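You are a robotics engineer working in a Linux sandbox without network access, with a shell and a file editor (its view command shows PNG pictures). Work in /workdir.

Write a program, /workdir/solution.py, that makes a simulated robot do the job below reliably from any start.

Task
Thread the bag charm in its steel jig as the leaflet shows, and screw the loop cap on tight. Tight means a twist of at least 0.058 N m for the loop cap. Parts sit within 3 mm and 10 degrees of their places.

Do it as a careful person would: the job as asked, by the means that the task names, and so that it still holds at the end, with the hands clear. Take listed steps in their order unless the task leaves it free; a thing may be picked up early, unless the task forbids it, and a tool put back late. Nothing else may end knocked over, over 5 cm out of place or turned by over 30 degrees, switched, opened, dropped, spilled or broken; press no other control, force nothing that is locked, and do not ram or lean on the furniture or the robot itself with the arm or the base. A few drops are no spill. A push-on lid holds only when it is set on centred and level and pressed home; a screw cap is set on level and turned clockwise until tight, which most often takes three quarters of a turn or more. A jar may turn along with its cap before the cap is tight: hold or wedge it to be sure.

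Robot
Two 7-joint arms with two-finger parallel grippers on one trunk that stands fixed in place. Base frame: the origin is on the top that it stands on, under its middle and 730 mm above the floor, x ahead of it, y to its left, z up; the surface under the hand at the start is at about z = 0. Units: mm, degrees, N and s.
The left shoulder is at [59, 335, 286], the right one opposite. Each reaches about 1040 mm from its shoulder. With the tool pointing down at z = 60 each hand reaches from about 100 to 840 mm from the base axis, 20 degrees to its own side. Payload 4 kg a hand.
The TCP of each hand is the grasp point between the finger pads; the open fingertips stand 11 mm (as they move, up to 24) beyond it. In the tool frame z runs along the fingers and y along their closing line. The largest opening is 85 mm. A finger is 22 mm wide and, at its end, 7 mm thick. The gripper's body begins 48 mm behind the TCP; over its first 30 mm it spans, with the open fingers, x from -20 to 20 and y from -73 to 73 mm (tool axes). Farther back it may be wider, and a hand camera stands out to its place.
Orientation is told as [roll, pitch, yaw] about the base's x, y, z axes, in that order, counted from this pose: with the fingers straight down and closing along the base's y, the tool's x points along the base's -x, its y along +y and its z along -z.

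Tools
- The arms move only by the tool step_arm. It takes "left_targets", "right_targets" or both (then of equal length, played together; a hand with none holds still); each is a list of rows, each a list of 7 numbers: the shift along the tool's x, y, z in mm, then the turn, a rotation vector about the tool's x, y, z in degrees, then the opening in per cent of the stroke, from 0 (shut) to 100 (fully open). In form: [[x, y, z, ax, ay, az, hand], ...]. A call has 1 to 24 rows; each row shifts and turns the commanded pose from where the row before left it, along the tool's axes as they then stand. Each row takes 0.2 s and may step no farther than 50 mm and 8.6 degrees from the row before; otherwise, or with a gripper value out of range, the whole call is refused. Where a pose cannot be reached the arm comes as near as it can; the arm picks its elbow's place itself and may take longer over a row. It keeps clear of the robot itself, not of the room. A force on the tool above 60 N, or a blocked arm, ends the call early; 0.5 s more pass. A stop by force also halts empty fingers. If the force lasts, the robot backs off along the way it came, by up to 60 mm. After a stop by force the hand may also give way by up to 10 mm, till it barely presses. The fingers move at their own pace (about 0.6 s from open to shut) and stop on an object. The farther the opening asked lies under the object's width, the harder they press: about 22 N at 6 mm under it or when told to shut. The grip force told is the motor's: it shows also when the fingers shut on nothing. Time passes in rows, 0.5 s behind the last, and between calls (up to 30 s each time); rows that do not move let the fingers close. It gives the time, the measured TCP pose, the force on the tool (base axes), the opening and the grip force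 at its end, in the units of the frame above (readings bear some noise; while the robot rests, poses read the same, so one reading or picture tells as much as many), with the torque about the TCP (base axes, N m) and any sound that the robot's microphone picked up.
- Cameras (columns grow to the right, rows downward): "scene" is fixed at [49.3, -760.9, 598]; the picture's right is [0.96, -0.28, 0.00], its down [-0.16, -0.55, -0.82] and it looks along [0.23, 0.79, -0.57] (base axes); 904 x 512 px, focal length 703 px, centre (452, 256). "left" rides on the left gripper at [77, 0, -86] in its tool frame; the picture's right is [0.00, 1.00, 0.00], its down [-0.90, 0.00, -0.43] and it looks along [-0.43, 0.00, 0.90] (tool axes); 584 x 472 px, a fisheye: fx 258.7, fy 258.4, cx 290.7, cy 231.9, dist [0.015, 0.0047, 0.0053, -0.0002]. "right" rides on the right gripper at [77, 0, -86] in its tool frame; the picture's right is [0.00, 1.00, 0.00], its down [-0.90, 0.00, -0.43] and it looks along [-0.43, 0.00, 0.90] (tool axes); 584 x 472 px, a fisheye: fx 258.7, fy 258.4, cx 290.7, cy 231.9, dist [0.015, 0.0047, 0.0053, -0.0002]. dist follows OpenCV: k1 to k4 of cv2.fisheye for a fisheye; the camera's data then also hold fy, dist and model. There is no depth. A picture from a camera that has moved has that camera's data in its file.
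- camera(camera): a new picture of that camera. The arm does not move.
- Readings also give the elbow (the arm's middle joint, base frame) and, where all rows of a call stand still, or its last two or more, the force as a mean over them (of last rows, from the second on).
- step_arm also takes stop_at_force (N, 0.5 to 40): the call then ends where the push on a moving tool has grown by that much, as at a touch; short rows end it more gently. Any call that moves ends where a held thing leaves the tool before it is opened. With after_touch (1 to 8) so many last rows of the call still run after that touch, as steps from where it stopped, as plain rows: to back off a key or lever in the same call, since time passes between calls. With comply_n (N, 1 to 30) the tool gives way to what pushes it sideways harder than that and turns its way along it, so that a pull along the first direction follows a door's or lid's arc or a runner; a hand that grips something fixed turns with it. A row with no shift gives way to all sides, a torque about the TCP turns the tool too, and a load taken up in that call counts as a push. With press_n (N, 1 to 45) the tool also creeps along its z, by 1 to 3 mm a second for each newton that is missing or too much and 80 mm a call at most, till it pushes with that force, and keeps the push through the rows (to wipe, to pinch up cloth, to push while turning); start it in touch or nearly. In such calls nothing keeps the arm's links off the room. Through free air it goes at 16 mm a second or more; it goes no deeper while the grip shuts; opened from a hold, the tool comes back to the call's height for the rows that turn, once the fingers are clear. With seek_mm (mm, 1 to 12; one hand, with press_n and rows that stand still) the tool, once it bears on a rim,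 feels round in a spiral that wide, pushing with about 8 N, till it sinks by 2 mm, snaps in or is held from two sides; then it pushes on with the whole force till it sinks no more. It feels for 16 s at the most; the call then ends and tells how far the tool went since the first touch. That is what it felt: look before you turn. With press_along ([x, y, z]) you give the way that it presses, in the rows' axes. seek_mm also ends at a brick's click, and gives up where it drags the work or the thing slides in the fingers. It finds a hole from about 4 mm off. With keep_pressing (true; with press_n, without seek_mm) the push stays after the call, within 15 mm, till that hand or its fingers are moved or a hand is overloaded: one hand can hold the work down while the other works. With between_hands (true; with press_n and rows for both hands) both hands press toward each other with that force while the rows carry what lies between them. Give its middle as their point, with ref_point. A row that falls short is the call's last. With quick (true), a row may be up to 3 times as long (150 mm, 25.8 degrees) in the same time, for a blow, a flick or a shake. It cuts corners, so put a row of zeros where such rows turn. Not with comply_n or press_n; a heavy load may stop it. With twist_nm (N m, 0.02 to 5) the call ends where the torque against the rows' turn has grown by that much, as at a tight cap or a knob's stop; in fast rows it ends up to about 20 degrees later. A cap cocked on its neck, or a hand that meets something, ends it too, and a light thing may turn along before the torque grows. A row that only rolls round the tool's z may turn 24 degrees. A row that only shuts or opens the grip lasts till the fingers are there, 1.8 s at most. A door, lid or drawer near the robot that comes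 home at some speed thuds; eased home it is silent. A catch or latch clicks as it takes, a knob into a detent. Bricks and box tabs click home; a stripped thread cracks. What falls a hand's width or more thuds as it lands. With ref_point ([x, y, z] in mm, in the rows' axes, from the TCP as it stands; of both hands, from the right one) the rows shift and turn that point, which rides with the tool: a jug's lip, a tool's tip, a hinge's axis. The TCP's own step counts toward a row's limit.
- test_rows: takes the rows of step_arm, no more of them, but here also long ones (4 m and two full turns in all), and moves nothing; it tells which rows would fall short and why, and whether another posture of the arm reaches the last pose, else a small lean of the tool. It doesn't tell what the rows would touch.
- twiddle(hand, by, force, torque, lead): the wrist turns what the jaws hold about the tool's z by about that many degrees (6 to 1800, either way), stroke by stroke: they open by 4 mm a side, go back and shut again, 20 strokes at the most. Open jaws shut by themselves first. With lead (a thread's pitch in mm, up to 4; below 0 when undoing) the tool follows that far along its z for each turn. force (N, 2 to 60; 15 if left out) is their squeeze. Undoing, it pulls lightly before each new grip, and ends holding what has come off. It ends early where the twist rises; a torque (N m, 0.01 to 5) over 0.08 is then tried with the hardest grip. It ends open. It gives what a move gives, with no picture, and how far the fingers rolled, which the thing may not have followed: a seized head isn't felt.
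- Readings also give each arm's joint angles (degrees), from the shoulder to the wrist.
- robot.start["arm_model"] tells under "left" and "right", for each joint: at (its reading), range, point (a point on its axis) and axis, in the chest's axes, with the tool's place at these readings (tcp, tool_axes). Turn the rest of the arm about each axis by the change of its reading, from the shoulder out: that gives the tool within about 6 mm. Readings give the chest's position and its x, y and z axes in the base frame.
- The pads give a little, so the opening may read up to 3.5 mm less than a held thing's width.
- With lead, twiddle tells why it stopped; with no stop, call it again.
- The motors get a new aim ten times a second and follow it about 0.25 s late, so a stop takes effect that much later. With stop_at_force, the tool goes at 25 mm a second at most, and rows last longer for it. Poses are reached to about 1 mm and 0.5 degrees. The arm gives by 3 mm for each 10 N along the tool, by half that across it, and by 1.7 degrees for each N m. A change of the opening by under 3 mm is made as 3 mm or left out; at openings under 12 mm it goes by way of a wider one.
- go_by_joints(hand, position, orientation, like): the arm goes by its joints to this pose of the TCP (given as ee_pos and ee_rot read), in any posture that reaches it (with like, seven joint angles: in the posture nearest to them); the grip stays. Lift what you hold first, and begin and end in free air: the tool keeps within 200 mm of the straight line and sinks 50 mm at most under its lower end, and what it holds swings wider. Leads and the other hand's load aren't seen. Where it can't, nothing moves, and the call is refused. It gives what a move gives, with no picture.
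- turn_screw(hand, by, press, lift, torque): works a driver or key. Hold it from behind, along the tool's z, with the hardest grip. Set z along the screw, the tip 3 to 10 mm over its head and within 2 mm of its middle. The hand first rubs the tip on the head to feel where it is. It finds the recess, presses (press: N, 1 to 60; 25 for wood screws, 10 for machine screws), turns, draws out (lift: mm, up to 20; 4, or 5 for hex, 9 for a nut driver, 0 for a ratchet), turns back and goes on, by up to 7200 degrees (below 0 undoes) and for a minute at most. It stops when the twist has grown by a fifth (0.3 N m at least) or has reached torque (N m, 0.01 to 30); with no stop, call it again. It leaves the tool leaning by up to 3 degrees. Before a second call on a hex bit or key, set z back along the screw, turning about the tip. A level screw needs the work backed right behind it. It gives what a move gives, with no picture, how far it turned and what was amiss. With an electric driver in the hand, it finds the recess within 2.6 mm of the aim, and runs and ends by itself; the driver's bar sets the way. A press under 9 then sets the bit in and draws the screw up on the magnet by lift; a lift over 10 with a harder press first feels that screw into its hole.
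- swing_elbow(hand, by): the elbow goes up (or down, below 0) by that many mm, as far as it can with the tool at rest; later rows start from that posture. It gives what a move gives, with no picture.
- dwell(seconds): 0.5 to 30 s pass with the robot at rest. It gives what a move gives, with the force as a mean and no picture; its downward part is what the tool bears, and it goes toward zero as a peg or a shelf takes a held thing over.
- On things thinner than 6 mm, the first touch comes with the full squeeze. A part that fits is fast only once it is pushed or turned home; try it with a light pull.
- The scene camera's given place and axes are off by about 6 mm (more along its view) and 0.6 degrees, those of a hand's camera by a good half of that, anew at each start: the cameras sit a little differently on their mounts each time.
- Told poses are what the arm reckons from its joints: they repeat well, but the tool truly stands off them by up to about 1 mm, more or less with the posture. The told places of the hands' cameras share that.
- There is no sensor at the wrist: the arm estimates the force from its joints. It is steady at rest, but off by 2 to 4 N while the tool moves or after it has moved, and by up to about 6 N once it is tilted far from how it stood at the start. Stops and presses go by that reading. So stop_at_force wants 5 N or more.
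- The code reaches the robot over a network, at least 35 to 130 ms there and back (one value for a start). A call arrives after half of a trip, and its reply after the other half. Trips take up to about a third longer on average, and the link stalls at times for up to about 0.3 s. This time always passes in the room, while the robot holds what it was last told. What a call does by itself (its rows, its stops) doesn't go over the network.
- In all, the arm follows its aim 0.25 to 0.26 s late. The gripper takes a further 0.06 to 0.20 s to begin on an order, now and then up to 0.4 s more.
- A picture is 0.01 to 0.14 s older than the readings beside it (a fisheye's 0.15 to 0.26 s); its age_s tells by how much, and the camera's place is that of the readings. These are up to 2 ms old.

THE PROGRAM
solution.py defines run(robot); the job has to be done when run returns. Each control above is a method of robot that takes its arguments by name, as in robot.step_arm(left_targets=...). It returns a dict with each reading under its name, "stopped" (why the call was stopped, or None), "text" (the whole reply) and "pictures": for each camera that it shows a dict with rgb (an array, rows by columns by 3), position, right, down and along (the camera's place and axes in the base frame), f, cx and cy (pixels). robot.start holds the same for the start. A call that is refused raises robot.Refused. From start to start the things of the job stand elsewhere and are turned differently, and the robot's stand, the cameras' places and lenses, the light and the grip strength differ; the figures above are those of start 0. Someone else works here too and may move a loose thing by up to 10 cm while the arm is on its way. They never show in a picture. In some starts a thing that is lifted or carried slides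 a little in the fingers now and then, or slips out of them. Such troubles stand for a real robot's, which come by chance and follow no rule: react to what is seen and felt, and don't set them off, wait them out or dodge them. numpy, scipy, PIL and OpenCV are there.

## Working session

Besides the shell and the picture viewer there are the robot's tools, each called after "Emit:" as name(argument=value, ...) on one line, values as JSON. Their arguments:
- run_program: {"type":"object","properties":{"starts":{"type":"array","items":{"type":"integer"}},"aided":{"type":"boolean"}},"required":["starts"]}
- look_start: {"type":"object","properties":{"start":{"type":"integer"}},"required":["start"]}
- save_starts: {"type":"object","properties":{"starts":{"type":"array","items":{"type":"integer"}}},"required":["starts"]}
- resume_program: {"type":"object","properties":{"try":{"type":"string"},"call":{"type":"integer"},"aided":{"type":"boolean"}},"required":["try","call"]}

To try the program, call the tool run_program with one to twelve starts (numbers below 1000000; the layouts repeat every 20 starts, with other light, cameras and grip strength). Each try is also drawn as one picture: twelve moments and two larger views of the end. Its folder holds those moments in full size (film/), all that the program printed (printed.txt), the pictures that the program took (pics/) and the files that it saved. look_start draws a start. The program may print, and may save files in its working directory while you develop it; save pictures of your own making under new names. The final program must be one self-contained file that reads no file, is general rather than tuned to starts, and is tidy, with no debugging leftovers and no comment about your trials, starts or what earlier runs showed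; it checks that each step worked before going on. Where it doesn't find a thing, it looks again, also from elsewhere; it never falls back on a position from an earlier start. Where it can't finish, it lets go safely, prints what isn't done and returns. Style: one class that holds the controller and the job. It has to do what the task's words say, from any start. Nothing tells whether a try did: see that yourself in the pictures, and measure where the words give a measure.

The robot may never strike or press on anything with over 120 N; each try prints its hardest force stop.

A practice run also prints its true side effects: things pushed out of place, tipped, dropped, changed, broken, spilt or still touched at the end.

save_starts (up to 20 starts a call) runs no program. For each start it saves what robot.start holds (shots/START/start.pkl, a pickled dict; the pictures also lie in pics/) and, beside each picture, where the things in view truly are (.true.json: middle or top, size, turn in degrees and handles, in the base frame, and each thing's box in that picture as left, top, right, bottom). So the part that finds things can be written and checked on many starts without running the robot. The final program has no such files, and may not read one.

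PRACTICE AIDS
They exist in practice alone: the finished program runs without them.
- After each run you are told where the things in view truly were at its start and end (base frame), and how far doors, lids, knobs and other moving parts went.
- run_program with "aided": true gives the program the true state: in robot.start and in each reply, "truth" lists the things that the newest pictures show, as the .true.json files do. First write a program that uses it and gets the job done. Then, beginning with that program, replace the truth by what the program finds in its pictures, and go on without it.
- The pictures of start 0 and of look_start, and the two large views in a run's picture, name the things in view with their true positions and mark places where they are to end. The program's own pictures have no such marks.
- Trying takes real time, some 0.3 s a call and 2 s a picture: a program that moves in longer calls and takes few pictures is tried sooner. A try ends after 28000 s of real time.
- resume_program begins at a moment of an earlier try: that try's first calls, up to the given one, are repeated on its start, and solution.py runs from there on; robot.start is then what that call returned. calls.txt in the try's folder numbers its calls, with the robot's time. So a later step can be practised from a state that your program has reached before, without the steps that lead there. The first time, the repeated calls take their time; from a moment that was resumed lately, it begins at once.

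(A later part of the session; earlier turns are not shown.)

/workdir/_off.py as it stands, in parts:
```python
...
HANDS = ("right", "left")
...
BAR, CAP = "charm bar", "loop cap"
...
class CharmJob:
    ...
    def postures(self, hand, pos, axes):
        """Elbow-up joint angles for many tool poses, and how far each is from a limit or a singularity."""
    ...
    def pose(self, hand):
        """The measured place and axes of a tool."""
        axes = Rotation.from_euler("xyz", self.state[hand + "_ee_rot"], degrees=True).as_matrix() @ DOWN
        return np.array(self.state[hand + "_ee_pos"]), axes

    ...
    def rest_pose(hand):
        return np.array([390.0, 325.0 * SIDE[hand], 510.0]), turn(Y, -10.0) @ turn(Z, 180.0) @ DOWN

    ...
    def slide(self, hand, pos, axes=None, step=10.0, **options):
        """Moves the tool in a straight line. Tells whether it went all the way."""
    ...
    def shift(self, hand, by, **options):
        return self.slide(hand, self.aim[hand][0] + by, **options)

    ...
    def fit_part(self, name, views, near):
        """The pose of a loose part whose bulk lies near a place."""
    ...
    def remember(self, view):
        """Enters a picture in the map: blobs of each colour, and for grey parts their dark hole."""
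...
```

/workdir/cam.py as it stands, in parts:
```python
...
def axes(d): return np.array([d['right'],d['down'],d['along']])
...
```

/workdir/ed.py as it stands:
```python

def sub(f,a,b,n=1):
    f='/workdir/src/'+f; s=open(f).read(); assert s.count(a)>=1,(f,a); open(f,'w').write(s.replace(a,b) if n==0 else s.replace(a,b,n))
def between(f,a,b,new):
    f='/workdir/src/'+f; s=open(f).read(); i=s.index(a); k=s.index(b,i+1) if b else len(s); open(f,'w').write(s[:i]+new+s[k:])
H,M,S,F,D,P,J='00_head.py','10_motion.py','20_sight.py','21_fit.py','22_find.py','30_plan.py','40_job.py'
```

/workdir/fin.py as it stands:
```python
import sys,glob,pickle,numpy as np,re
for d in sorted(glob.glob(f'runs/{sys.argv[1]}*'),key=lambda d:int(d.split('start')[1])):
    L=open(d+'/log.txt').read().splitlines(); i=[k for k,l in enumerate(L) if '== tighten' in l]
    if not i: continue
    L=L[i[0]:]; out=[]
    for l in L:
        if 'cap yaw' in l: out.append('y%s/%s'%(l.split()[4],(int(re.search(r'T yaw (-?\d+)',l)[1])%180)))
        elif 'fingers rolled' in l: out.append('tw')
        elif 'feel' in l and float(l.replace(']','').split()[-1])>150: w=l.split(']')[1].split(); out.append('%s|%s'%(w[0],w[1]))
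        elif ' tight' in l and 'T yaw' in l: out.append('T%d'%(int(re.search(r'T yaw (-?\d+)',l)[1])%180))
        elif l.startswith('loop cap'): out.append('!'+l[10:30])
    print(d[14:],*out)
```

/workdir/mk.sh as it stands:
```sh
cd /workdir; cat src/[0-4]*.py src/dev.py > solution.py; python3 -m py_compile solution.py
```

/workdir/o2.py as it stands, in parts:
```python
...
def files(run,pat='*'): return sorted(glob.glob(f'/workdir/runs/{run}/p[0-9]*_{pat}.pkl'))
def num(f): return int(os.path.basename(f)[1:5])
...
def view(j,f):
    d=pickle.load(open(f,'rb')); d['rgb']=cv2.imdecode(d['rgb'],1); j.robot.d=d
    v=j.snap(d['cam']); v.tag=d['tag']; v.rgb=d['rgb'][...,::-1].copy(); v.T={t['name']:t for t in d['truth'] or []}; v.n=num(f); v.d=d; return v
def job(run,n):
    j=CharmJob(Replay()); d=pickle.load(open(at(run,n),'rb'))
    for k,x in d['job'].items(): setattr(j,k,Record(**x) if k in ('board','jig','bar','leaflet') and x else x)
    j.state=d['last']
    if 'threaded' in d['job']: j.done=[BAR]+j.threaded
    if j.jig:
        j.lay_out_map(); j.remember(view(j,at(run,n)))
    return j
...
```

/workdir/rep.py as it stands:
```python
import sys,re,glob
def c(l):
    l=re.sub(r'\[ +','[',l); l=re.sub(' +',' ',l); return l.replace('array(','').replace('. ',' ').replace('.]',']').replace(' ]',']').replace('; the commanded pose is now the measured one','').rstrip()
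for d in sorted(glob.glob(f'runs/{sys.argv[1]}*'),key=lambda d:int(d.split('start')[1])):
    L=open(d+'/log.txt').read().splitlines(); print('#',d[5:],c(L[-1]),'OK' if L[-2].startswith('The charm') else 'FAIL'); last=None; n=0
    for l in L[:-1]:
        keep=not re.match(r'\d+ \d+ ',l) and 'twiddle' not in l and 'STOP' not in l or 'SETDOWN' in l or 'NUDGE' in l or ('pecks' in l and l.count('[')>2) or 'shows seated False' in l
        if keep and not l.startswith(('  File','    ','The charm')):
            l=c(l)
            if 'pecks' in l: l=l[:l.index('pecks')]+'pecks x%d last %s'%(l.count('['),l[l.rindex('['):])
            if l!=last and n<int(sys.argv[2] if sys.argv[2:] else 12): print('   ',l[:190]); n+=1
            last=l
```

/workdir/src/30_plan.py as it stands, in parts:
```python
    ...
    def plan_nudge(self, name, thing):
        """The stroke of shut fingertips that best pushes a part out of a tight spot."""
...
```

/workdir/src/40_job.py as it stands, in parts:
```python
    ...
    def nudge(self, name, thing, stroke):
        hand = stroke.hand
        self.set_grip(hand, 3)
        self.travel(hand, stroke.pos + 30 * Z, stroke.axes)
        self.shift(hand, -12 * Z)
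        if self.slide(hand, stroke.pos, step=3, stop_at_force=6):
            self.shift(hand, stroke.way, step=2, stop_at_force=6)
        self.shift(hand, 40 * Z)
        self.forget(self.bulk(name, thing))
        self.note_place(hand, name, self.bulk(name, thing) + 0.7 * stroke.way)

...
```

```bash
cd /workdir && sed -n '/== copper/,/== pink/p' runs/031_start24/log.txt | grep -v -E 'shows locate True|fit loop' | cut -c1-170; python3 fin.py 031
```

```text
326 932 == copper cube
336 948   fit copper cube [329, 333, 336] [204.4 -92.1   7. ] m 1.96 tilt 180 yaw 76 err [ 0.4 -0.1  0. ] T yaw 75 tilt 0
336 948   plan 0.7 right seat [ 1.6  0.  19.6] z [-0.  -0.1 -1. ] gap 30.0 0.3s
340 954   hover [204.4 -91.9   7. ] m 2.15 tilt 180 yaw 76 err [0.4 0.1 0. ] T yaw 75 tilt 0
   STOP 346 go_by_joints stopped (right hand): the held thing left the tool; the commanded pose is now the measured one
   HEARD 346 thud
346 964   pecks
copper cube: the right arm was stopped on its way (stopped (right hand): the held thing left the tool; the commanded pose is now the measured one)
387 1086   fit copper cube [379, 383, 387] [258.2 -23.4  16. ] m 1.92 tilt 1 yaw -62 err [ 1.2 -0.4  0. ] T yaw 118 tilt 0
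387 1086   plan 1.9 right seat [-3.4  0.  20.4] z [ 0.1 -0.2 -1. ] gap 30.0 0.3s
388 1092   plan 1.0 left seat [ 1.6  0.  19.6] z [ 0.1  0.1 -1. ] gap 30.0 0.4s
393 1101   hover [257.4 -22.4  16. ] m 1.94 tilt 1 yaw -62 err [0.4 0.6 0. ] T yaw 118 tilt 0
   STOP 397 step_arm stopped in row 4 (left hand): the held thing left the tool; the commanded pose is now the measured one
copper cube: the part has slipped from the fingers
440 1235   fit copper cube [432, 436, 440] [273.6 -16.9  16. ] m 1.89 tilt 90 yaw -142 err [0.6 0.1 0. ] T yaw 120 tilt 90
440 1235   plan 20.2 right seat [ 0.   0.  18.5] z [ 0. -0. -1.] gap 30.0 0.3s
441 1241   plan 5.9 left seat [ 7.1  0.  20.1] z [ 0.6  0.4 -0.7] gap 30.0 0.4s
446 1250   hover [273.9 -15.9  16. ] m 1.61 tilt 90 yaw -141 err [0.9 1.1 0. ] T yaw 120 tilt 90
   STOP 452 go_by_joints stopped (left hand): the held thing left the tool; the commanded pose is now the measured one
   HEARD 452 thud
452 1260   pecks
copper cube: the left arm was stopped on its way (stopped (left hand): the held thing left the tool; the commanded pose is now the measured one)
518 1471   fit copper cube [510, 514, 518] [284.4  20.3  16. ] m 1.98 tilt 90 yaw 123 err [-0.6  0.3  0. ] T yaw 124 tilt 90
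518 1471   plan 5.8 left seat [ 7.1  0.  20.1] z [ 0.6  0.4 -0.7] gap 30.0 0.3s
519 1479   plan 5.9 left seat [ 7.1  0.  20.1] z [ 0.6  0.4 -0.7] gap 30.0 0.3s
530 1502   NUDGE [284.4  20.3  16. ] (array([285.,  20.,  16.]), 'T yaw 124 tilt 90')
566 1615   fit copper cube [558, 562, 566] [284.5  20.2  16. ] m 1.91 tilt 90 yaw 122 err [-0.5  0.2  0. ] T yaw 124 tilt 90
566 1615   plan 7.3 left seat [ 7.1  0.  20.1] z [ 0.6  0.4 -0.7] gap 30.0 0.3s
567 1622   plan 6.9 left seat [ 7.1  0.  20.1] z [ 0.6  0.4 -0.7] gap 30.0 0.3s
572 1631   hover [285.2  21.2  16. ] m 1.15 tilt 90 yaw 123 err [0.2 1.2 0. ] T yaw 124 tilt 90
585 1653   bar tip [1.  0.1] m 1.52 jig [336.   -8.4] -0.4 1.64 [336.  -9.  84.] T yaw -90 tilt 0
585 1653   held [ 7.3 -0.  19.8] -> [ 8.2 -0.  20.4] turn [ 0.  12.6 -0. ] m 2.48 true [ 8.6 -0.  18.7] T yaw 90 tilt 179
598 1670   bar tip [0.5 0.1] m 1.39 jig [336.2  -8.5] -0.1 1.22 [336.  -9.  84.] T yaw -90 tilt 0
598 1670   held [ 9.  -0.  19.1] -> [ 9.2 -0.  19.3] turn [-0.  -0.1 -0. ] m 2.51 true [ 8.7 -0.3 18.4] T yaw 90 tilt 167
606 1686   pecks [ 0.5 -0.4 -1.4] [ 0.4 -0.4 -0. ] [-0.2  0.4 -0.2] [ -2.   -0.  -10.2]
616 1700   shows seated True col 0.92 [335.5  -7.9  94. ] m 1.45 tilt 0 yaw 1 err [-0.5  0.1 -0. ] T yaw 93 tilt 180
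616 1700 == brass cube
625 1720   fit brass cube [619, 622, 625] [232.6 131.1   7. ] m 1.79 tilt 90 yaw -78 err [-0.4  0.1  0. ] T yaw -170 tilt 90
625 1720   plan 20.2 left seat [ 4.6  0.  21.6] z [-0.3 -0.  -1. ] gap 30.0 0.3s
626 1732   plan 9.8 right seat [-6.8  0.  21.8] z [ 0.5  0.1 -0.9] gap 30.0 0.3s
631 1742   hover [233.5 131.1   7. ] m 1.87 tilt 90 yaw -78 err [0.5 0.1 0. ] T yaw -170 tilt 90
   STOP 638 go_by_joints stopped (right hand): the held thing left the tool; the commanded pose is now the measured one
   HEARD 638 thud
638 1757   pecks
brass cube: the right arm was stopped on its way (stopped (right hand): the held thing left the tool; the commanded pose is now the measured one)
677 1877   fit brass cube [670, 674, 677] [ 388.8 -126.5   18.8] m 1.15 tilt 57 yaw 35 err [214.8 -85.5  11.8] T yaw 111 tilt 90
686 1899   fit brass cube [680, 683, 686] [174.9 -40.9   7. ] m 1.88 tilt 90 yaw -2 err [0.9 0.1 0. ] T yaw 111 tilt 90
686 1899   plan 18.8 right seat [ 1.6  0.  19.6] z [-0.1 -0.  -1. ] gap 30.0 0.3s
688 1907   plan 10.6 left seat [-5.7  0.  20.7] z [ 0.5  0.2 -0.9] gap 30.0 0.4s
693 1919   hover [173.7 -41.    7. ] m 1.61 tilt 90 yaw -2 err [-0.3 -0.   0. ] T yaw 111 tilt 90
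   STOP 698 go_by_joints stopped (left hand): the held thing left the tool; the commanded pose is now the measured one
698 1926   pecks
brass cube: the left arm was stopped on its way (stopped (left hand): the held thing left the tool; the commanded pose is now the measured one)
738 2060   fit brass cube [731, 735, 738] [183.5  -7.8   7. ] m 1.88 tilt 90 yaw 122 err [0.5 0.2 0. ] T yaw -32 tilt 90
738 2060   plan 7.9 right seat [ 8.2  0.  21.2] z [-0.4  0.6 -0.7] gap 30.0 0.2s
740 2069   plan 8.5 left seat [ 8.2  0.  21.2] z [-0.4  0.6 -0.7] gap 30.0 0.4s
745 2076   hover [182.8  -7.7   7. ] m 1.53 tilt 90 yaw 122 err [-0.2  0.3  0. ] T yaw -32 tilt 90
758 2098   bar tip [-0.4  0.5] m 1.63 jig [335.3  -9. ] 0.2 1.79 [336.  -9.  84.] T yaw -90 tilt 0
758 2098   held [ 8.1  0.  20.7] -> [ 8.1 -0.  20.8] turn [-0.   1.6  0. ] m 2.53 true [ 9.7 -0.1 21.5] T yaw -180 tilt 0
760 2104   pecks [  0.   -0.  -10.7]
767 2115   shows seated True col 0.74 [335.2  -9.  108. ] m 1.79 tilt 0 yaw -0 err [-0.8 -0.  -0. ] T yaw -180 tilt 0
767 2115 == pink bead
21 T160 tw y-2/153 y146/153 0.22|4.0 0.53|4.3 T92 y-86/92
24 T148 tw y-40/138 y-42/138 0.27|4.0 0.19|4.0 0.12|4.0 0.29|4.3 0.35|4.3 T66 y-114/66
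25 T147 tw y136/136 y-47/136 0.06|4.0 0.01|4.4 T93 y105/93
27 T142 tw y-19/131 y-48/131 -0.02|4.2 0.08|4.2 T91 y-91/91
30 T152 tw y-45/139 y-37/139 0.08|4.0 0.14|4.3 T92 y96/92
34 T157 tw y-26/156 y-30/156 0.19|3.8 0.15|5.9 T102 y97/102
35 T151 tw y144/141 y-40/141 -0.05|4.1 0.01|4.3 T92 y51/92
36 T164 tw y-34/148 y-28/148 -0.08|4.0 0.06|4.4 T93 y96/93
37 T151 tw y144/141 y-37/141 0.3|4.1 0.31|5.1 T96 y-89/96
38 T142 tw y-52/128 y-52/128 0.11|4.0 0.12|4.0 0.16|4.0 0.19|4.3 T74 y-108/74
39 T154 tw y-39/145 y-45/145 0.19|4.0 0.14|4.5 T92 y-86/92
```

```bash
cd /workdir && sed -n 518,532p runs/031_start24/calls.txt | tr '\n' ';'; echo; sed -n 298,312p runs/031_start25/calls.txt | tr '\n' ';'; echo;  sed -n 108,122p runs/031_start27/calls.txt | tr '\n' ';'; grep -B4 NUDGE runs/031_start25/log.txt | cut -c1-150; python3 - <<'E'
from o2 import *
for run,n,name,pos in (('031_start24',518,'copper cube',[284.4,20.3,16]),('031_start25',300,CAP,[210.5,-166.1,7])):
    fs=[f for f in files(run) if num(f)<=n]; j=job(run,n)
    for f in fs[-14:]: j.remember(view(j,f))
    v=[view(j,f) for f in fs[-3:]]; th=j.fit_part(name,v,np.array(pos)); print(th.pos,th.axes[:,2])
    for h in HANDS:
        p,a=j.rest_pose(h); j.state[h+'_joint angles']=j.postures(h,p,a)[0][0]; j.state[h+'_ee_pos']=p
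    print(j.plan_nudge(name,th))
E
```

```text
518 1471.0 s camera;519 1479.1 s go_by_joints;520 1482.3 s step_arm;521 1489.5 s go_by_joints;522 1491.4 s go_by_joints;523 1492.3 s step_arm;524 1494.1 s step_arm;525 1495.4 s step_arm;526 1498.0 s go_by_joints;527 1499.1 s go_by_joints;528 1501.4 s step_arm;529 1502.5 s dwell;530 1502.6 s camera;531 1510.7 s go_by_joints;532 1512.0 s dwell;
298 695.7 s go_by_joints;299 696.8 s dwell;300 696.8 s camera;301 703.9 s go_by_joints;302 706.7 s step_arm;303 711.1 s go_by_joints;304 712.1 s step_arm;305 713.8 s step_arm;306 716.4 s step_arm;307 717.7 s step_arm;308 719.5 s go_by_joints;309 721.3 s step_arm;310 722.4 s dwell;311 722.5 s camera;312 726.9 s go_by_joints;
108 240.5 s camera;109 246.8 s go_by_joints;110 251.9 s go_by_joints;111 255.1 s step_arm;112 259.1 s go_by_joints;113 261.4 s go_by_joints;114 262.4 s step_arm;115 264.3 s step_arm;116 268.6 s step_arm;117 270.0 s step_arm;118 274.3 s go_by_joints;119 275.7 s step_arm;120 276.7 s dwell;121 276.8 s camera;122 280.9 s go_by_joints;300 697   fit brass cube [294, 297, 300] [ 211.1 -167.9    6.7] m 0.86 tilt 46 yaw 10 err [ -75.9 -208.9 -101.3] T yaw -90 tilt 0
300 697   shows locate True col 0.84 
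300 697   plan inf 0.5s
301 704   plan inf 0.3s
311 722   NUDGE [ 210.5 -166.1    7. ] (array([ 205., -171.,    7.]), 'T yaw 92 tilt 90')
[284.49  20.28  16.  ] [-0.83 -0.55  0.  ]
namespace(hand='right', pos=array([288.57,   5.03,  36.46]), axes=array([[-0.97, -0.24,  0.09],
       [-0.26,  0.91, -0.33],
       [ 0.  , -0.34, -0.94]]), way=array([-9.84, 36.71,  0.  ]), cost=np.float64(-14.543413567428507))
[ 210.46 -166.11    7.  ] [-1.   -0.04  0.  ]
namespace(hand='left', pos=array([ 207.47, -142.24,   34.3 ]), axes=array([[ 1., -0.,  0.],
       [-0., -1.,  0.],
       [ 0.,  0., -1.]]), way=array([ -0., -38.,   0.]), cost=np.float64(-17.044884236653644))
```

```bash
cd /workdir && python3 - <<'E'
from ed import *
sub(J,'''        if self.slide(hand, stroke.pos, step=3, stop_at_force=6):
            self.shift(hand, stroke.way, step=2, stop_at_force=6)
''','''        self.slide(hand, stroke.pos, step=3, stop_at_force=8)
        if np.linalg.norm(self.pose(hand)[0] - stroke.pos) < 2.5:
            self.shift(hand, stroke.way, step=2, stop_at_force=9)
''')
E
sh mk.sh
```

```text
(no output)
```

Emit:
run_program(starts=[40,41,42,43,44,45,46,47,48,49,50,51], aided=true)

```text
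start 40: the program ran to its end; ended at 1093 s after 450 calls; force stops 0; side effects: none; picture: runs/034_start40/film.png
truly, at the start (base frame, mm): charm bar middle [428.0, 116.0, 72.0], turned -90.0 degrees; wooden bead middle [361.0, -302.0, 8.0], turned -68.0 degrees; aluminium cube middle [227.0, 44.0, 7.0], turned -106.0 degrees; copper cube middle [184.0, 20.0, 7.0], turned -119.0 degrees; brass cube middle [168.0, -154.0, 7.0], turned -13.0 degrees; pink bead middle [413.0, 10.0, 14.0], turned -158.0 degrees; teal bead middle [202.0, -85.0, 8.0], turned -151.0 degrees; loop cap middle [294.0, 60.0, 16.0], turned 34.0 degrees; white bead middle [356.0, -164.0, 14.0], turned -90.0 degrees; blue cloth middle [451.0, -468.0, 16.0], its own corners [[498.0, -569.0, 5.0], [446.0, -472.0, 1.0], [360.0, -358.0, 1.0], [518.0, -488.0, 1.0]], 26% lying open; leaflet middle [618.0, -32.0, 133.0], turned -91.0 degrees; beading jig middle [336.0, -9.0, 23.0], turned -90.0 degrees; black work board middle [356.0, -9.0, 12.0], turned -90.0 degrees; purple bead middle [294.0, -104.0, 17.0], turned -90.0 degrees
truly, at the end (base frame, mm): charm bar middle [336.0, -8.0, 84.0], turned -90.0 degrees; wooden bead middle [336.0, -8.0, 65.0], turned 9.0 degrees; aluminium cube middle [336.0, -8.0, 80.0], turned -90.0 degrees; copper cube middle [336.0, -8.0, 94.0], turned 90.0 degrees; brass cube middle [336.0, -9.0, 108.0], turned 91.0 degrees; pink bead middle [336.0, -8.0, 120.0], turned 146.0 degrees; teal bead middle [336.0, -9.0, 132.0], turned -158.0 degrees; loop cap middle [336.0, -8.0, 153.0], turned -88.0 degrees

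start 41: the program ran to its end; ended at 1555 s after 587 calls; force stops 0; side effects: none; picture: runs/034_start41/film.png
truly, at the start (base frame, mm): charm bar middle [328.0, 116.0, 72.0], turned -90.0 degrees; wooden bead middle [92.0, 93.0, 8.0], turned -48.0 degrees; aluminium cube middle [186.0, 226.0, 7.0], turned 134.0 degrees; copper cube middle [266.0, 168.0, 16.0], turned -124.0 degrees; brass cube middle [92.0, -27.0, 7.0], turned 78.0 degrees; pink bead middle [56.0, -226.0, 5.0], turned 33.0 degrees; teal bead middle [45.0, 117.0, 8.0], turned -112.0 degrees; loop cap middle [292.0, 69.0, 16.0], turned -68.0 degrees; leaflet middle [499.0, -6.0, 133.0], turned -90.0 degrees; beading jig middle [236.0, -9.0, 23.0], turned -90.0 degrees; black work board middle [256.0, -9.0, 12.0], turned -90.0 degrees; purple bead middle [194.0, -104.0, 17.0], turned -90.0 degrees; white bead middle [256.0, -164.0, 14.0], turned -90.0 degrees
truly, at the end (base frame, mm): charm bar middle [236.0, -10.0, 84.0], turned -91.0 degrees; wooden bead middle [236.0, -9.0, 65.0], turned -81.0 degrees; aluminium cube middle [236.0, -10.0, 80.0], turned 89.0 degrees; copper cube middle [236.0, -10.0, 94.0], turned -1.0 degrees; brass cube middle [236.0, -10.0, 108.0], turned -91.0 degrees; pink bead middle [236.0, -10.0, 120.0], turned -156.0 degrees; teal bead middle [236.0, -10.0, 132.0], turned -118.0 degrees; loop cap middle [236.0, -10.0, 153.0], turned -88.0 degrees

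start 42: the program ran to its end; ended at 965 s after 405 calls; force stops 0; side effects: none; picture: runs/034_start42/film.png
truly, at the start (base frame, mm): charm bar middle [378.0, 216.0, 72.0], turned -90.0 degrees; wooden bead middle [280.0, -140.0, 9.0], turned -177.0 degrees; aluminium cube middle [293.0, 353.0, 7.0], turned -4.0 degrees; copper cube middle [178.0, -59.0, 7.0], turned -75.0 degrees; brass cube middle [113.0, 96.0, 7.0], turned -15.0 degrees; pink bead middle [251.0, 373.0, 5.0], turned -9.0 degrees; teal bead middle [281.0, 268.0, 17.0], turned -80.0 degrees; loop cap middle [362.0, 101.0, 16.0], turned 104.0 degrees; leaflet middle [570.0, 65.0, 133.0], turned -88.0 degrees; beading jig middle [286.0, 91.0, 23.0], turned -90.0 degrees; white bead middle [306.0, -64.0, 14.0], turned -90.0 degrees; black work board middle [306.0, 91.0, 12.0], turned -90.0 degrees; purple bead middle [244.0, -4.0, 17.0], turned -90.0 degrees
truly, at the end (base frame, mm): charm bar middle [285.0, 93.0, 84.0], turned -90.0 degrees; wooden bead middle [285.0, 93.0, 65.0], turned -109.0 degrees; aluminium cube middle [285.0, 93.0, 80.0], turned 0.0 degrees; copper cube middle [286.0, 93.0, 94.0], turned 0.0 degrees; brass cube middle [286.0, 93.0, 108.0], turned 1.0 degrees; pink bead middle [286.0, 93.0, 120.0], turned -39.0 degrees; teal bead middle [286.0, 93.0, 132.0], turned -84.0 degrees; loop cap middle [285.0, 93.0, 153.0], turned 92.0 degrees

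start 43: the program ran to its end; ended at 1531 s after 615 calls; force stops 0; side effects: none; picture: runs/034_start43/film.png
truly, at the start (base frame, mm): charm bar middle [428.0, 116.0, 72.0], turned -90.0 degrees; wooden bead middle [173.0, -9.0, 8.0], turned 91.0 degrees; aluminium cube middle [298.0, -209.0, 7.0], turned -114.0 degrees; copper cube middle [107.0, -132.0, 7.0], turned -104.0 degrees; brass cube middle [201.0, 71.0, 7.0], turned 153.0 degrees; pink bead middle [393.0, -193.0, 14.0], turned 89.0 degrees; teal bead middle [270.0, 229.0, 8.0], turned -62.0 degrees; loop cap middle [441.0, 63.0, 16.0], turned -165.0 degrees; white bead middle [356.0, -164.0, 14.0], turned -90.0 degrees; leaflet middle [609.0, 8.0, 133.0], turned -96.0 degrees; purple bead middle [294.0, -104.0, 17.0], turned -90.0 degrees; beading jig middle [336.0, -9.0, 23.0], turned -90.0 degrees; black work board middle [356.0, -9.0, 12.0], turned -90.0 degrees; blue cloth middle [451.0, -468.0, 16.0], its own corners [[498.0, -569.0, 5.0], [446.0, -472.0, 1.0], [360.0, -358.0, 1.0], [518.0, -488.0, 1.0]], 26% lying open
truly, at the end (base frame, mm): charm bar middle [336.0, -10.0, 84.0], turned -90.0 degrees; wooden bead middle [337.0, -10.0, 65.0], turned -33.0 degrees; aluminium cube middle [336.0, -10.0, 80.0], turned -4.0 degrees; copper cube middle [336.0, -10.0, 94.0], turned -91.0 degrees; brass cube middle [336.0, -10.0, 108.0], turned -1.0 degrees; pink bead middle [336.0, -10.0, 120.0], turned -98.0 degrees; teal bead middle [336.0, -10.0, 132.0], turned -136.0 degrees; loop cap middle [336.0, -10.0, 153.0], turned -88.0 degrees

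start 44: the program ran to its end; ended at 989 s after 405 calls; force stops 0; side effects: none; picture: runs/034_start44/film.png
truly, at the start (base frame, mm): charm bar middle [428.0, 116.0, 72.0], turned -90.0 degrees; wooden bead middle [237.0, 174.0, 9.0], turned 36.0 degrees; aluminium cube middle [274.0, -69.0, 16.0], turned 166.0 degrees; copper cube middle [204.0, -92.0, 7.0], turned 75.0 degrees; brass cube middle [233.0, 131.0, 7.0], turned -170.0 degrees; pink bead middle [334.0, 99.0, 14.0], turned -172.0 degrees; teal bead middle [508.0, -173.0, 8.0], turned 96.0 degrees; loop cap middle [384.0, -127.0, 16.0], turned -80.0 degrees; white bead middle [356.0, -164.0, 14.0], turned -90.0 degrees; leaflet middle [622.0, 15.0, 133.0], turned -89.0 degrees; beading jig middle [336.0, -9.0, 23.0], turned -90.0 degrees; black work board middle [356.0, -9.0, 12.0], turned -90.0 degrees; purple bead middle [294.0, -104.0, 17.0], turned -90.0 degrees; blue cloth middle [451.0, -468.0, 16.0], its own corners [[498.0, -569.0, 5.0], [446.0, -472.0, 1.0], [360.0, -358.0, 1.0], [518.0, -488.0, 1.0]], 26% lying open
truly, at the end (base frame, mm): charm bar middle [336.0, -9.0, 84.0], turned -91.0 degrees; wooden bead middle [336.0, -9.0, 65.0], turned -38.0 degrees; aluminium cube middle [336.0, -9.0, 80.0], turned -91.0 degrees; copper cube middle [336.0, -9.0, 94.0], turned -91.0 degrees; brass cube middle [336.0, -9.0, 108.0], turned -91.0 degrees; pink bead middle [335.0, -9.0, 120.0], turned -46.0 degrees; teal bead middle [335.0, -10.0, 132.0], turned 60.0 degrees; loop cap middle [336.0, -9.0, 153.0], turned -88.0 degrees

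start 45: the program ran to its end; ended at 1198 s after 473 calls; force stops 0; side effects: none; picture: runs/034_start45/film.png
truly, at the start (base frame, mm): charm bar middle [378.0, 166.0, 72.0], turned -90.0 degrees; wooden bead middle [158.0, -22.0, 8.0], turned 124.0 degrees; aluminium cube middle [252.0, 293.0, 7.0], turned 41.0 degrees; copper cube middle [373.0, 43.0, 16.0], turned -136.0 degrees; brass cube middle [385.0, -132.0, 16.0], turned -63.0 degrees; pink bead middle [103.0, 198.0, 5.0], turned 16.0 degrees; teal bead middle [109.0, 61.0, 8.0], turned -22.0 degrees; loop cap middle [205.0, -166.0, 7.0], turned 92.0 degrees; leaflet middle [569.0, 30.0, 133.0], turned -91.0 degrees; beading jig middle [286.0, 41.0, 23.0], turned -90.0 degrees; white bead middle [306.0, -114.0, 14.0], turned -90.0 degrees; black work board middle [306.0, 41.0, 12.0], turned -90.0 degrees; purple bead middle [244.0, -54.0, 17.0], turned -90.0 degrees
truly, at the end (base frame, mm): charm bar middle [285.0, 42.0, 84.0], turned -92.0 degrees; wooden bead middle [285.0, 42.0, 65.0], turned -167.0 degrees; aluminium cube middle [286.0, 42.0, 80.0], turned 88.0 degrees; copper cube middle [285.0, 41.0, 94.0], turned -2.0 degrees; brass cube middle [285.0, 41.0, 108.0], turned 87.0 degrees; pink bead middle [285.0, 41.0, 120.0], turned 43.0 degrees; teal bead middle [285.0, 42.0, 132.0], turned 64.0 degrees; loop cap middle [285.0, 42.0, 153.0], turned -86.0 degrees

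start 46: the program ran to its end; ended at 2842 s after 1133 calls; force stops 0; side effects: none; picture: runs/034_start46/film.png
truly, at the start (base frame, mm): charm bar middle [328.0, 166.0, 72.0], turned -90.0 degrees; wooden bead middle [329.0, 34.0, 17.0], turned -129.0 degrees; aluminium cube middle [67.0, -112.0, 7.0], turned -9.0 degrees; copper cube middle [220.0, 305.0, 7.0], turned -71.0 degrees; brass cube middle [78.0, 85.0, 7.0], turned -148.0 degrees; pink bead middle [347.0, 237.0, 10.0], turned -159.0 degrees; teal bead middle [276.0, -59.0, 17.0], turned -151.0 degrees; loop cap middle [324.0, -140.0, 16.0], turned 31.0 degrees; leaflet middle [509.0, 88.0, 133.0], turned -86.0 degrees; white bead middle [256.0, -114.0, 14.0], turned -90.0 degrees; beading jig middle [236.0, 41.0, 23.0], turned -90.0 degrees; black work board middle [256.0, 41.0, 12.0], turned -90.0 degrees; purple bead middle [194.0, -54.0, 17.0], turned -90.0 degrees; blue cloth middle [351.0, -419.0, 16.0], its own corners [[398.0, -519.0, 5.0], [346.0, -422.0, 1.0], [260.0, -308.0, 1.0], [418.0, -438.0, 1.0]], 26% lying open
truly, at the end (base frame, mm): charm bar middle [197.0, 32.0, 18.0], turned -22.0 degrees; wooden bead middle [190.0, 14.0, 18.0], turned 160.0 degrees; aluminium cube middle [195.0, 29.0, 17.0], turned 117.0 degrees; copper cube middle [201.0, 42.0, 17.0], turned -64.0 degrees; brass cube middle [206.0, 55.0, 19.0], turned 154.0 degrees; pink bead middle [211.0, 66.0, 19.0], turned 154.0 degrees; teal bead middle [215.0, 78.0, 19.0], turned 156.0 degrees; loop cap middle [223.0, 98.0, 20.0], turned 159.0 degrees

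start 47: the program ran to its end; ended at 1053 s after 436 calls; force stops 0; side effects: none; picture: runs/034_start47/film.png
truly, at the start (base frame, mm): charm bar middle [278.0, 166.0, 72.0], turned -90.0 degrees; wooden bead middle [311.0, -201.0, 8.0], turned 72.0 degrees; aluminium cube middle [81.0, 77.0, 7.0], turned -117.0 degrees; copper cube middle [103.0, -91.0, 16.0], turned 70.0 degrees; brass cube middle [119.0, 42.0, 16.0], turned -58.0 degrees; pink bead middle [132.0, 260.0, 5.0], turned 98.0 degrees; teal bead middle [284.0, -106.0, 17.0], turned -141.0 degrees; loop cap middle [274.0, 74.0, 16.0], turned -1.0 degrees; leaflet middle [451.0, 75.0, 133.0], turned -85.0 degrees; white bead middle [206.0, -114.0, 14.0], turned -90.0 degrees; black work board middle [206.0, 41.0, 12.0], turned -90.0 degrees; beading jig middle [186.0, 41.0, 23.0], turned -90.0 degrees; purple bead middle [144.0, -54.0, 17.0], turned -90.0 degrees; blue cloth middle [301.0, -419.0, 16.0], its own corners [[348.0, -519.0, 5.0], [296.0, -422.0, 1.0], [210.0, -308.0, 1.0], [368.0, -438.0, 1.0]], 26% lying open
truly, at the end (base frame, mm): charm bar middle [185.0, 41.0, 84.0], turned -91.0 degrees; wooden bead middle [184.0, 41.0, 65.0], turned 82.0 degrees; aluminium cube middle [185.0, 41.0, 80.0], turned 178.0 degrees; copper cube middle [184.0, 42.0, 94.0], turned -2.0 degrees; brass cube middle [185.0, 41.0, 108.0], turned -91.0 degrees; pink bead middle [185.0, 41.0, 120.0], turned 149.0 degrees; teal bead middle [185.0, 41.0, 132.0], turned 68.0 degrees; loop cap middle [185.0, 41.0, 153.0], turned 92.0 degrees

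start 48: the program ran to its end; ended at 1154 s after 463 calls; force stops 0; side effects: none; picture: runs/034_start48/film.png
truly, at the start (base frame, mm): charm bar middle [278.0, 166.0, 72.0], turned -90.0 degrees; wooden bead middle [101.0, 51.0, 17.0], turned -49.0 degrees; aluminium cube middle [145.0, 246.0, 7.0], turned 135.0 degrees; copper cube middle [34.0, 92.0, 7.0], turned -156.0 degrees; brass cube middle [161.0, -215.0, 7.0], turned 44.0 degrees; pink bead middle [196.0, 257.0, 5.0], turned -108.0 degrees; teal bead middle [125.0, 159.0, 17.0], turned 103.0 degrees; loop cap middle [64.0, -173.0, 7.0], turned -19.0 degrees; leaflet middle [453.0, 49.0, 133.0], turned -83.0 degrees; black work board middle [206.0, 41.0, 12.0], turned -90.0 degrees; beading jig middle [186.0, 41.0, 23.0], turned -90.0 degrees; white bead middle [206.0, -114.0, 14.0], turned -90.0 degrees; purple bead middle [144.0, -54.0, 17.0], turned -90.0 degrees
truly, at the end (base frame, mm): charm bar middle [185.0, 42.0, 84.0], turned -92.0 degrees; wooden bead middle [186.0, 42.0, 65.0], turned 24.0 degrees; aluminium cube middle [185.0, 42.0, 80.0], turned -92.0 degrees; copper cube middle [186.0, 42.0, 94.0], turned 88.0 degrees; brass cube middle [186.0, 42.0, 108.0], turned -92.0 degrees; pink bead middle [186.0, 42.0, 120.0], turned -130.0 degrees; teal bead middle [186.0, 42.0, 132.0], turned 97.0 degrees; loop cap middle [185.0, 42.0, 153.0], turned 94.0 degrees

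start 49: the program ran to its end; ended at 1309 s after 525 calls; force stops 0; side effects: none; picture: runs/034_start49/film.png
truly, at the start (base frame, mm): charm bar middle [278.0, 66.0, 72.0], turned -90.0 degrees; wooden bead middle [246.0, 7.0, 17.0], turned -116.0 degrees; aluminium cube middle [242.0, 126.0, 16.0], turned 134.0 degrees; copper cube middle [175.0, -328.0, 7.0], turned 50.0 degrees; brass cube middle [287.0, -30.0, 16.0], turned -177.0 degrees; pink bead middle [302.0, 200.0, 5.0], turned 175.0 degrees; teal bead middle [325.0, -70.0, 8.0], turned 83.0 degrees; loop cap middle [320.0, -254.0, 7.0], turned 180.0 degrees; leaflet middle [462.0, -101.0, 133.0], turned -86.0 degrees; white bead middle [206.0, -214.0, 14.0], turned -90.0 degrees; black work board middle [206.0, -59.0, 12.0], turned -90.0 degrees; beading jig middle [186.0, -59.0, 23.0], turned -90.0 degrees; purple bead middle [144.0, -154.0, 17.0], turned -90.0 degrees
truly, at the end (base frame, mm): charm bar middle [185.0, -59.0, 84.0], turned -91.0 degrees; wooden bead middle [186.0, -59.0, 65.0], turned -119.0 degrees; aluminium cube middle [185.0, -60.0, 80.0], turned -1.0 degrees; copper cube middle [186.0, -60.0, 94.0], turned -91.0 degrees; brass cube middle [186.0, -60.0, 108.0], turned 89.0 degrees; pink bead middle [186.0, -60.0, 120.0], turned -86.0 degrees; teal bead middle [186.0, -60.0, 132.0], turned -63.0 degrees; loop cap middle [185.0, -59.0, 153.0], turned -87.0 degrees

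start 50: the program ran to its end; ended at 1585 s after 652 calls; force stops 0; side effects: none; picture: runs/034_start50/film.png
truly, at the start (base frame, mm): charm bar middle [428.0, 166.0, 72.0], turned -90.0 degrees; wooden bead middle [452.0, 51.0, 17.0], turned 93.0 degrees; aluminium cube middle [215.0, 130.0, 7.0], turned -50.0 degrees; copper cube middle [244.0, -187.0, 7.0], turned -119.0 degrees; brass cube middle [424.0, -119.0, 16.0], turned -55.0 degrees; pink bead middle [414.0, -8.0, 14.0], turned 60.0 degrees; teal bead middle [374.0, 160.0, 17.0], turned -46.0 degrees; loop cap middle [260.0, 194.0, 16.0], turned -17.0 degrees; white bead middle [356.0, -114.0, 14.0], turned -90.0 degrees; leaflet middle [605.0, 47.0, 133.0], turned -97.0 degrees; purple bead middle [294.0, -54.0, 17.0], turned -90.0 degrees; beading jig middle [336.0, 41.0, 23.0], turned -90.0 degrees; black work board middle [356.0, 41.0, 12.0], turned -90.0 degrees; blue cloth middle [451.0, -418.0, 16.0], its own corners [[498.0, -519.0, 5.0], [446.0, -422.0, 1.0], [360.0, -308.0, 1.0], [518.0, -438.0, 1.0]], 26% lying open
truly, at the end (base frame, mm): charm bar middle [336.0, 42.0, 84.0], turned 88.0 degrees; wooden bead middle [335.0, 42.0, 65.0], turned -95.0 degrees; aluminium cube middle [336.0, 43.0, 80.0], turned 178.0 degrees; copper cube middle [336.0, 43.0, 94.0], turned 178.0 degrees; brass cube middle [335.0, 43.0, 108.0], turned -91.0 degrees; pink bead middle [335.0, 43.0, 120.0], turned 30.0 degrees; teal bead middle [335.0, 43.0, 132.0], turned -115.0 degrees; loop cap middle [336.0, 42.0, 153.0], turned -88.0 degrees

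start 51: the program ran to its end; ended at 1124 s after 440 calls; force stops 0; side effects: none; picture: runs/034_start51/film.png
truly, at the start (base frame, mm): charm bar middle [378.0, 166.0, 72.0], turned -90.0 degrees; wooden bead middle [365.0, -79.0, 17.0], turned -83.0 degrees; aluminium cube middle [112.0, 171.0, 7.0], turned -143.0 degrees; copper cube middle [275.0, 210.0, 16.0], turned -94.0 degrees; brass cube middle [360.0, 79.0, 16.0], turned 172.0 degrees; pink bead middle [387.0, 33.0, 14.0], turned -140.0 degrees; teal bead middle [362.0, -35.0, 17.0], turned 57.0 degrees; loop cap middle [174.0, 146.0, 7.0], turned -117.0 degrees; leaflet middle [549.0, 33.0, 133.0], turned -85.0 degrees; white bead middle [306.0, -114.0, 14.0], turned -90.0 degrees; purple bead middle [244.0, -54.0, 17.0], turned -90.0 degrees; beading jig middle [286.0, 41.0, 23.0], turned -90.0 degrees; black work board middle [306.0, 41.0, 12.0], turned -90.0 degrees; blue cloth middle [401.0, -418.0, 16.0], its own corners [[448.0, -519.0, 5.0], [396.0, -422.0, 1.0], [310.0, -308.0, 1.0], [468.0, -438.0, 1.0]], 26% lying open
truly, at the end (base frame, mm): charm bar middle [285.0, 42.0, 84.0], turned -90.0 degrees; wooden bead middle [285.0, 42.0, 65.0], turned 55.0 degrees; aluminium cube middle [284.0, 42.0, 80.0], turned -90.0 degrees; copper cube middle [285.0, 42.0, 94.0], turned -180.0 degrees; brass cube middle [285.0, 42.0, 108.0], turned -1.0 degrees; pink bead middle [285.0, 42.0, 120.0], turned -141.0 degrees; teal bead middle [285.0, 42.0, 132.0], turned 150.0 degrees; loop cap middle [285.0, 42.0, 153.0], turned -87.0 degrees
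```

```bash
cd /workdir && python3 rep.py 034 | grep -v REFUSED
```

```text
# 034_start40 450 1093 END cpu 60 OK
    320 720 SETDOWN ([328., 101., 16]), 'T yaw -60 tilt 90') [-0.1 -0.1 -1]
# 034_start41 587 1555 END cpu 93 OK
    brass cube: it no longer lies where it was seen
    463 1185 SETDOWN ([308., 244., 7]), 'T yaw 30 tilt 90') [-0.1 0.1 -1]
# 034_start42 405 965 END cpu 52 OK
     SLOW 152 116 deg 8.9 s cpu 0.0 stand 92 column 175 79 other 71 left [52 43 -0 107 -36 49 -37] [63 59 0 62 26 113 -154]
     SLOW 303 111 deg 8.7 s cpu 0.1 stand 163 column 120 79 other 65 left [22 45 -1 98 -19 62 -25] [70 49 0 73 44 100 -138]
# 034_start43 614 1531 END cpu 89 OK
    aluminium cube: something is in the way of the fingers
    259 715 SETDOWN ([189., -149., 7]), 'T yaw 9 tilt 90') [0.1 0.1 -1]
    282 768 NUDGE [188.4 -148.8 7] ([157., -131., 7]), 'T yaw -32 tilt 90')
    333 858 pecks x5 last [1.5 0.3 -10.2]
# 034_start44 405 989 END cpu 49 OK
# 034_start45 471 1198 END cpu 68 OK
    318 752 NUDGE [211.6 -165.6 7] ([205., -180., 7]), 'T yaw 91 tilt 90')
    346 818 SETDOWN ([236., -230., 7]), 'T yaw 147 tilt 90') [-0.1 -0.1 -1]
# 034_start46 1128 2842 END cpu 218 FAIL
    copper cube: it no longer lies where it was seen
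    429 921 pecks x17 last [-2.3 -0.5 0]
    loop cap: the right arm was stopped on its way (stopped (right hand): the held thing left the tool)
    loop cap: the fingers have not closed on it squarely
    loop cap: it no longer lies where it was seen
    641 1515 NUDGE [171.6 38.6 16] ([260., 128., 19]), 'T yaw 122 tilt 89')
    666 1576 NUDGE [161.7 72.6 16] ([267., 116., 19]), 'T yaw 98 tilt 89')
    692 1643 NUDGE [141.1 97 7] ([263., 111., 19]), 'T yaw 84 tilt 89')
    729 1732 NUDGE [256.4 111.6 18.1] ([263., 112., 19]), 'T yaw 85 tilt 89')
     HEARD 759 thud
    loop cap: the left arm was stopped on its way (stopped (left hand): the held thing left the tool)
# 034_start47 436 1053 END cpu 56 OK
    122 274 NUDGE [81.2 77.2 7] ([62., 100., 7]), 'T yaw -135 tilt 0')
# 034_start48 463 1154 END cpu 62 OK
    332 762 SETDOWN ([45., -170., 7]), 'T yaw 90 tilt 90') [-0.1 -0.1 -1]
# 034_start49 523 1309 END cpu 70 OK
    236 578 SETDOWN ([254., -197., 16]), 'T yaw -180 tilt 90') [0 0.1 -1]
    266 648 SETDOWN ([254., -163., 16]), 'T yaw 90 tilt 90') [0.1 -0.1 -1]
     SLOW 417 86 deg 8.7 s cpu 0.1 stand 196 column 153 79 other 196 left [53 50 -1 107 -121 28 -28] [44 39 -1 107 -79 52 58]
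# 034_start50 651 1585 END cpu 95 OK
    55 140 shows seated False col 0.00 [336.1 41.3 84.6] m 0.35 tilt 4 yaw 0 err [-29.9 1.3 52.6] T yaw -90 tilt 70
    59 154 shows seated False col 0.00 [336.4 41.4 84.5] m 0.22 tilt 4 yaw 0 err [-29.6 1.4 52.5] T yaw -90 tilt 70
    62 161 shows seated False col 0.00 [335.7 41.5 84.5] m 0.30 tilt 3 yaw 0 err [-30.3 1.5 52.5] T yaw -90 tilt 70
    charm bar: it is not in its place
    156 372 pecks x8 last [0.2 0.9 -11.5]
    copper cube: the part has slipped from the fingers
    403 985 pecks x5 last [2.1 -0.2 -11.2]
# 034_start51 439 1124 END cpu 57 OK
    306 725 SETDOWN ([146., 147., 7]), 'T yaw 90 tilt 90') [-0.1 0 -1]
```

```bash
cd /workdir && sed -n '/== teal/,$p' runs/034_start46/log.txt | cut -c1-420 | head -40; head -12 runs/034_start50/log.txt | cut -c1-250
```

```text
299 703 == teal bead
311 730   fit teal bead [303, 307, 311] [276.3 -59.7  16.5] m 2.50 tilt 180 yaw -75 err [ 0.3 -0.7 -0.5] T yaw -151 tilt 0
311 730   shows locate True col 0.92 
311 730   plan 0.1 right seat [ 0.  0. 18.] z [ 0.  0. -1.] gap 33.0 2.0s
315 737   hover [275.7 -59.6  16.5] m 2.26 tilt 180 yaw -75 err [-0.3 -0.6 -0.5] T yaw -151 tilt 0
326 752   bar tip [0.3 0.3] m 1.36 jig [236.   40.1] -0.2 1.48 [236.  41.  84.] T yaw -90 tilt 0
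326 752   held [-0.7 -0.  17.8] -> [-1.   0.  17.6] turn [3.8 0.6 0.3] m 2.49 true [-0.8 -0.1 17.2] T yaw -86 tilt 0
328 758   pecks [  0.3  -0.4 -10.6]
335 775   shows seated True col 0.87 [236.2  39.6 132.5] m 1.69 tilt 0 yaw 1 err [ 0.2 -1.4  0.5] T yaw -85 tilt 0
335 775 == loop cap
344 794   fit loop cap [338, 341, 344] [ 321.2 -135.2   16. ] m 2.11 tilt 89 yaw 32 err [ 0.4 -0.3  0.1] T yaw 31 tilt 90
344 794   fit brass cube [338, 341, 344] [ 322.8 -137.9   16. ] m 1.06 tilt 90 yaw 30 err [  86.8 -178.9  -92. ] T yaw 1 tilt 0
344 794   shows locate True col 0.85 
344 794   plan 8.4 right seat [ 7.1  0.  20.1] z [-0.4  0.6 -0.7] gap 30.0 0.4s
345 799   plan 8.4 right seat [ 7.1  0.  20.1] z [-0.4  0.6 -0.7] gap 30.0 0.5s
349 805   hover [ 321.2 -135.1   16. ] m 2.00 tilt 89 yaw 32 err [ 0.3 -0.1  0.1] T yaw 31 tilt 90
361 826   bar tip [ 5.  -1.6] m 1.30 jig [236.   40.1] -0.2 1.48 [236.  41.  84.] T yaw -90 tilt 0
361 826   held [ 7.2 -0.  19.9] -> [ 7.5  0.  20.1] turn [-0. -0.  0.] m 2.06 true [ 8.3  0.3 19. ] T yaw -13 tilt 1
372 840   bar tip [4.9 7.3] m 0.87 jig [236.5  40.3] -0.1 1.40 [236.  40. 110.] T yaw -90 tilt 1
372 840   held [10.7  0.  15.1] -> [10.1  0.  14.7] turn [0. 0. 0.] m 2.24 true [ 7.8  0.7 19.4] T yaw -13 tilt 1
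392 863   bar tip [-0.9  4.9] m 0.94 jig [236.5  40.3] -0.1 1.40 [235.  41. 126.] T yaw -90 tilt 1
392 863   held [ 1.3 -0.  28.2] -> [-0.1 -0.  27.3] turn [ 0. -0. -0.] m 1.98 true [ 8.6  0.3 19.3] T yaw -13 tilt 1
429 921   pecks [-4.6  0.7 -5.8] [ 0.5  0.7 15.7] [-0.6 -0.7  0.1] [ 0.1 -1.2 -0.1] [-1.3  0.9  0.2] [-0.4  0.1 -0.8] [ 0.8 -0.1  0.1] [-1.1 -1.  -0.1] [0.1 1.7 0.3] [  1.1  -1.6 -12.6] [-1.1  0.8  0.1] [-0.5 -1.7 -0.3] [  1.3   0.9 -11.6] [  0.7   3.7 -11.2] [ 0.4 -2.1 -0.6] [-2.   2.7  0.8] [-2.3 -0.5  0. ]
   REFUSED 430 stand 97 column 79 136 other 34 right [  74.   36.    2.   69.    3.  111. -171.] [ 45.  55.   0.  87. -47.  65. 140.]
   STOP 432 go_by_joints stopped (right hand): the held thing left the tool; the commanded pose is now the measured one
loop cap: the right arm was stopped on its way (stopped (right hand): the held thing left the tool; the commanded pose is now the measured one)
475 1058   fit loop cap [467, 471, 475] [187.5  36.8  18.7] m 1.21 tilt 90 yaw -33 err [ -24.8 -122.3   -0.3] T yaw 173 tilt 89
475 1058   fit brass cube [467, 471, 475] [187.8  28.4  16. ] m 0.88 tilt 90 yaw 75 err [-14.2 -79.6  -1. ] T yaw -18 tilt 89
475 1058   shows locate True col 0.83 
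475 1058   plan 11.6 left seat [-6.8  0.  19.8] z [ 0.4  0.6 -0.7] gap 20.0 0.5s
476 1066   plan 12.0 left seat [-6.8  0.  19.8] z [ 0.4  0.6 -0.7] gap 20.0 0.4s
481 1079   hover [187.5  39.2  18.7] m 0.96 tilt 90 yaw -34 err [ -24.8 -119.8   -0.3] T yaw 173 tilt 89
loop cap: the fingers have not closed on it squarely
528 1206   fit loop cap [520, 524, 528] [172.5  40.1  16. ] m 1.14 tilt 90 yaw 151 err [-74.6 -92.6  -3. ] T yaw 145 tilt 89
528 1206   fit brass cube [520, 524, 528] [171.9  40.4  17.2] m 0.82 tilt 117 yaw 39 err [-50.1 -59.6   0.2] T yaw -68 tilt 89
528 1206   shows locate True col 0.83 
528 1206   plan 20.1 left seat [ 3.4  0.  20.4] z [ 0.1  0.2 -1. ] gap 30.0 0.5s
530 1216   plan 20.2 left seat [ 3.4  0.  20.4] z [ 0.1  0.2 -1. ] gap 30.0 0.5s
535 1224   hover [171.9  37.4  16. ] m 0.67 tilt 90 yaw 146 err [-74.8 -95.6  -3. ] T yaw 145 tilt 89
loop cap: it no longer lies where it was seen
31 102 survey board [356.1  41.5   0. ] jig [336.   41.4   0. ] 1.43 [array([355.7,  41.2]), array([356.5,  41.7])]
31 102 == charm bar
39 116   bar tip [ 0.  -0.1] m 1.13 jig [336.   41.4] 0.1 1.43 [428. 166.  72.] T yaw -90 tilt 0
   STOP 49 go_by_joints stopped (left hand): the held thing left the tool; the commanded pose is now the measured one
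49 129   pecks
55 140   shows seated False col 0.00 [336.1  41.3  84.6] m 0.35 tilt 4 yaw 0 err [-29.9   1.3  52.6] T yaw -90 tilt 70
59 154   shows seated False col 0.00 [336.4  41.4  84.5] m 0.22 tilt 4 yaw 0 err [-29.6   1.4  52.5] T yaw -90 tilt 70
62 161   shows seated False col 0.00 [335.7  41.5  84.5] m 0.30 tilt 3 yaw 0 err [-30.3   1.5  52.5] T yaw -90 tilt 70
charm bar: it is not in its place
100 280   fit charm bar [93, 97, 100] [366.7  40.8  35.5] m 1.82 tilt 67 yaw -175 err [0.7 0.8 3.5] T yaw -90 tilt 70
100 280   fit brass cube [93, 97, 100] [409.4  39.4  16. ] m 0.83 tilt 177 yaw 179 err [-14.6 158.4   0. ] T yaw -55 tilt 0
100 280   fit loop cap [93, 97, 100] [406.3  36.5  18.8] m 1.37 tilt 86 yaw -82 err [ 140.3 -157.2    3.1] T yaw -17 tilt 90
```

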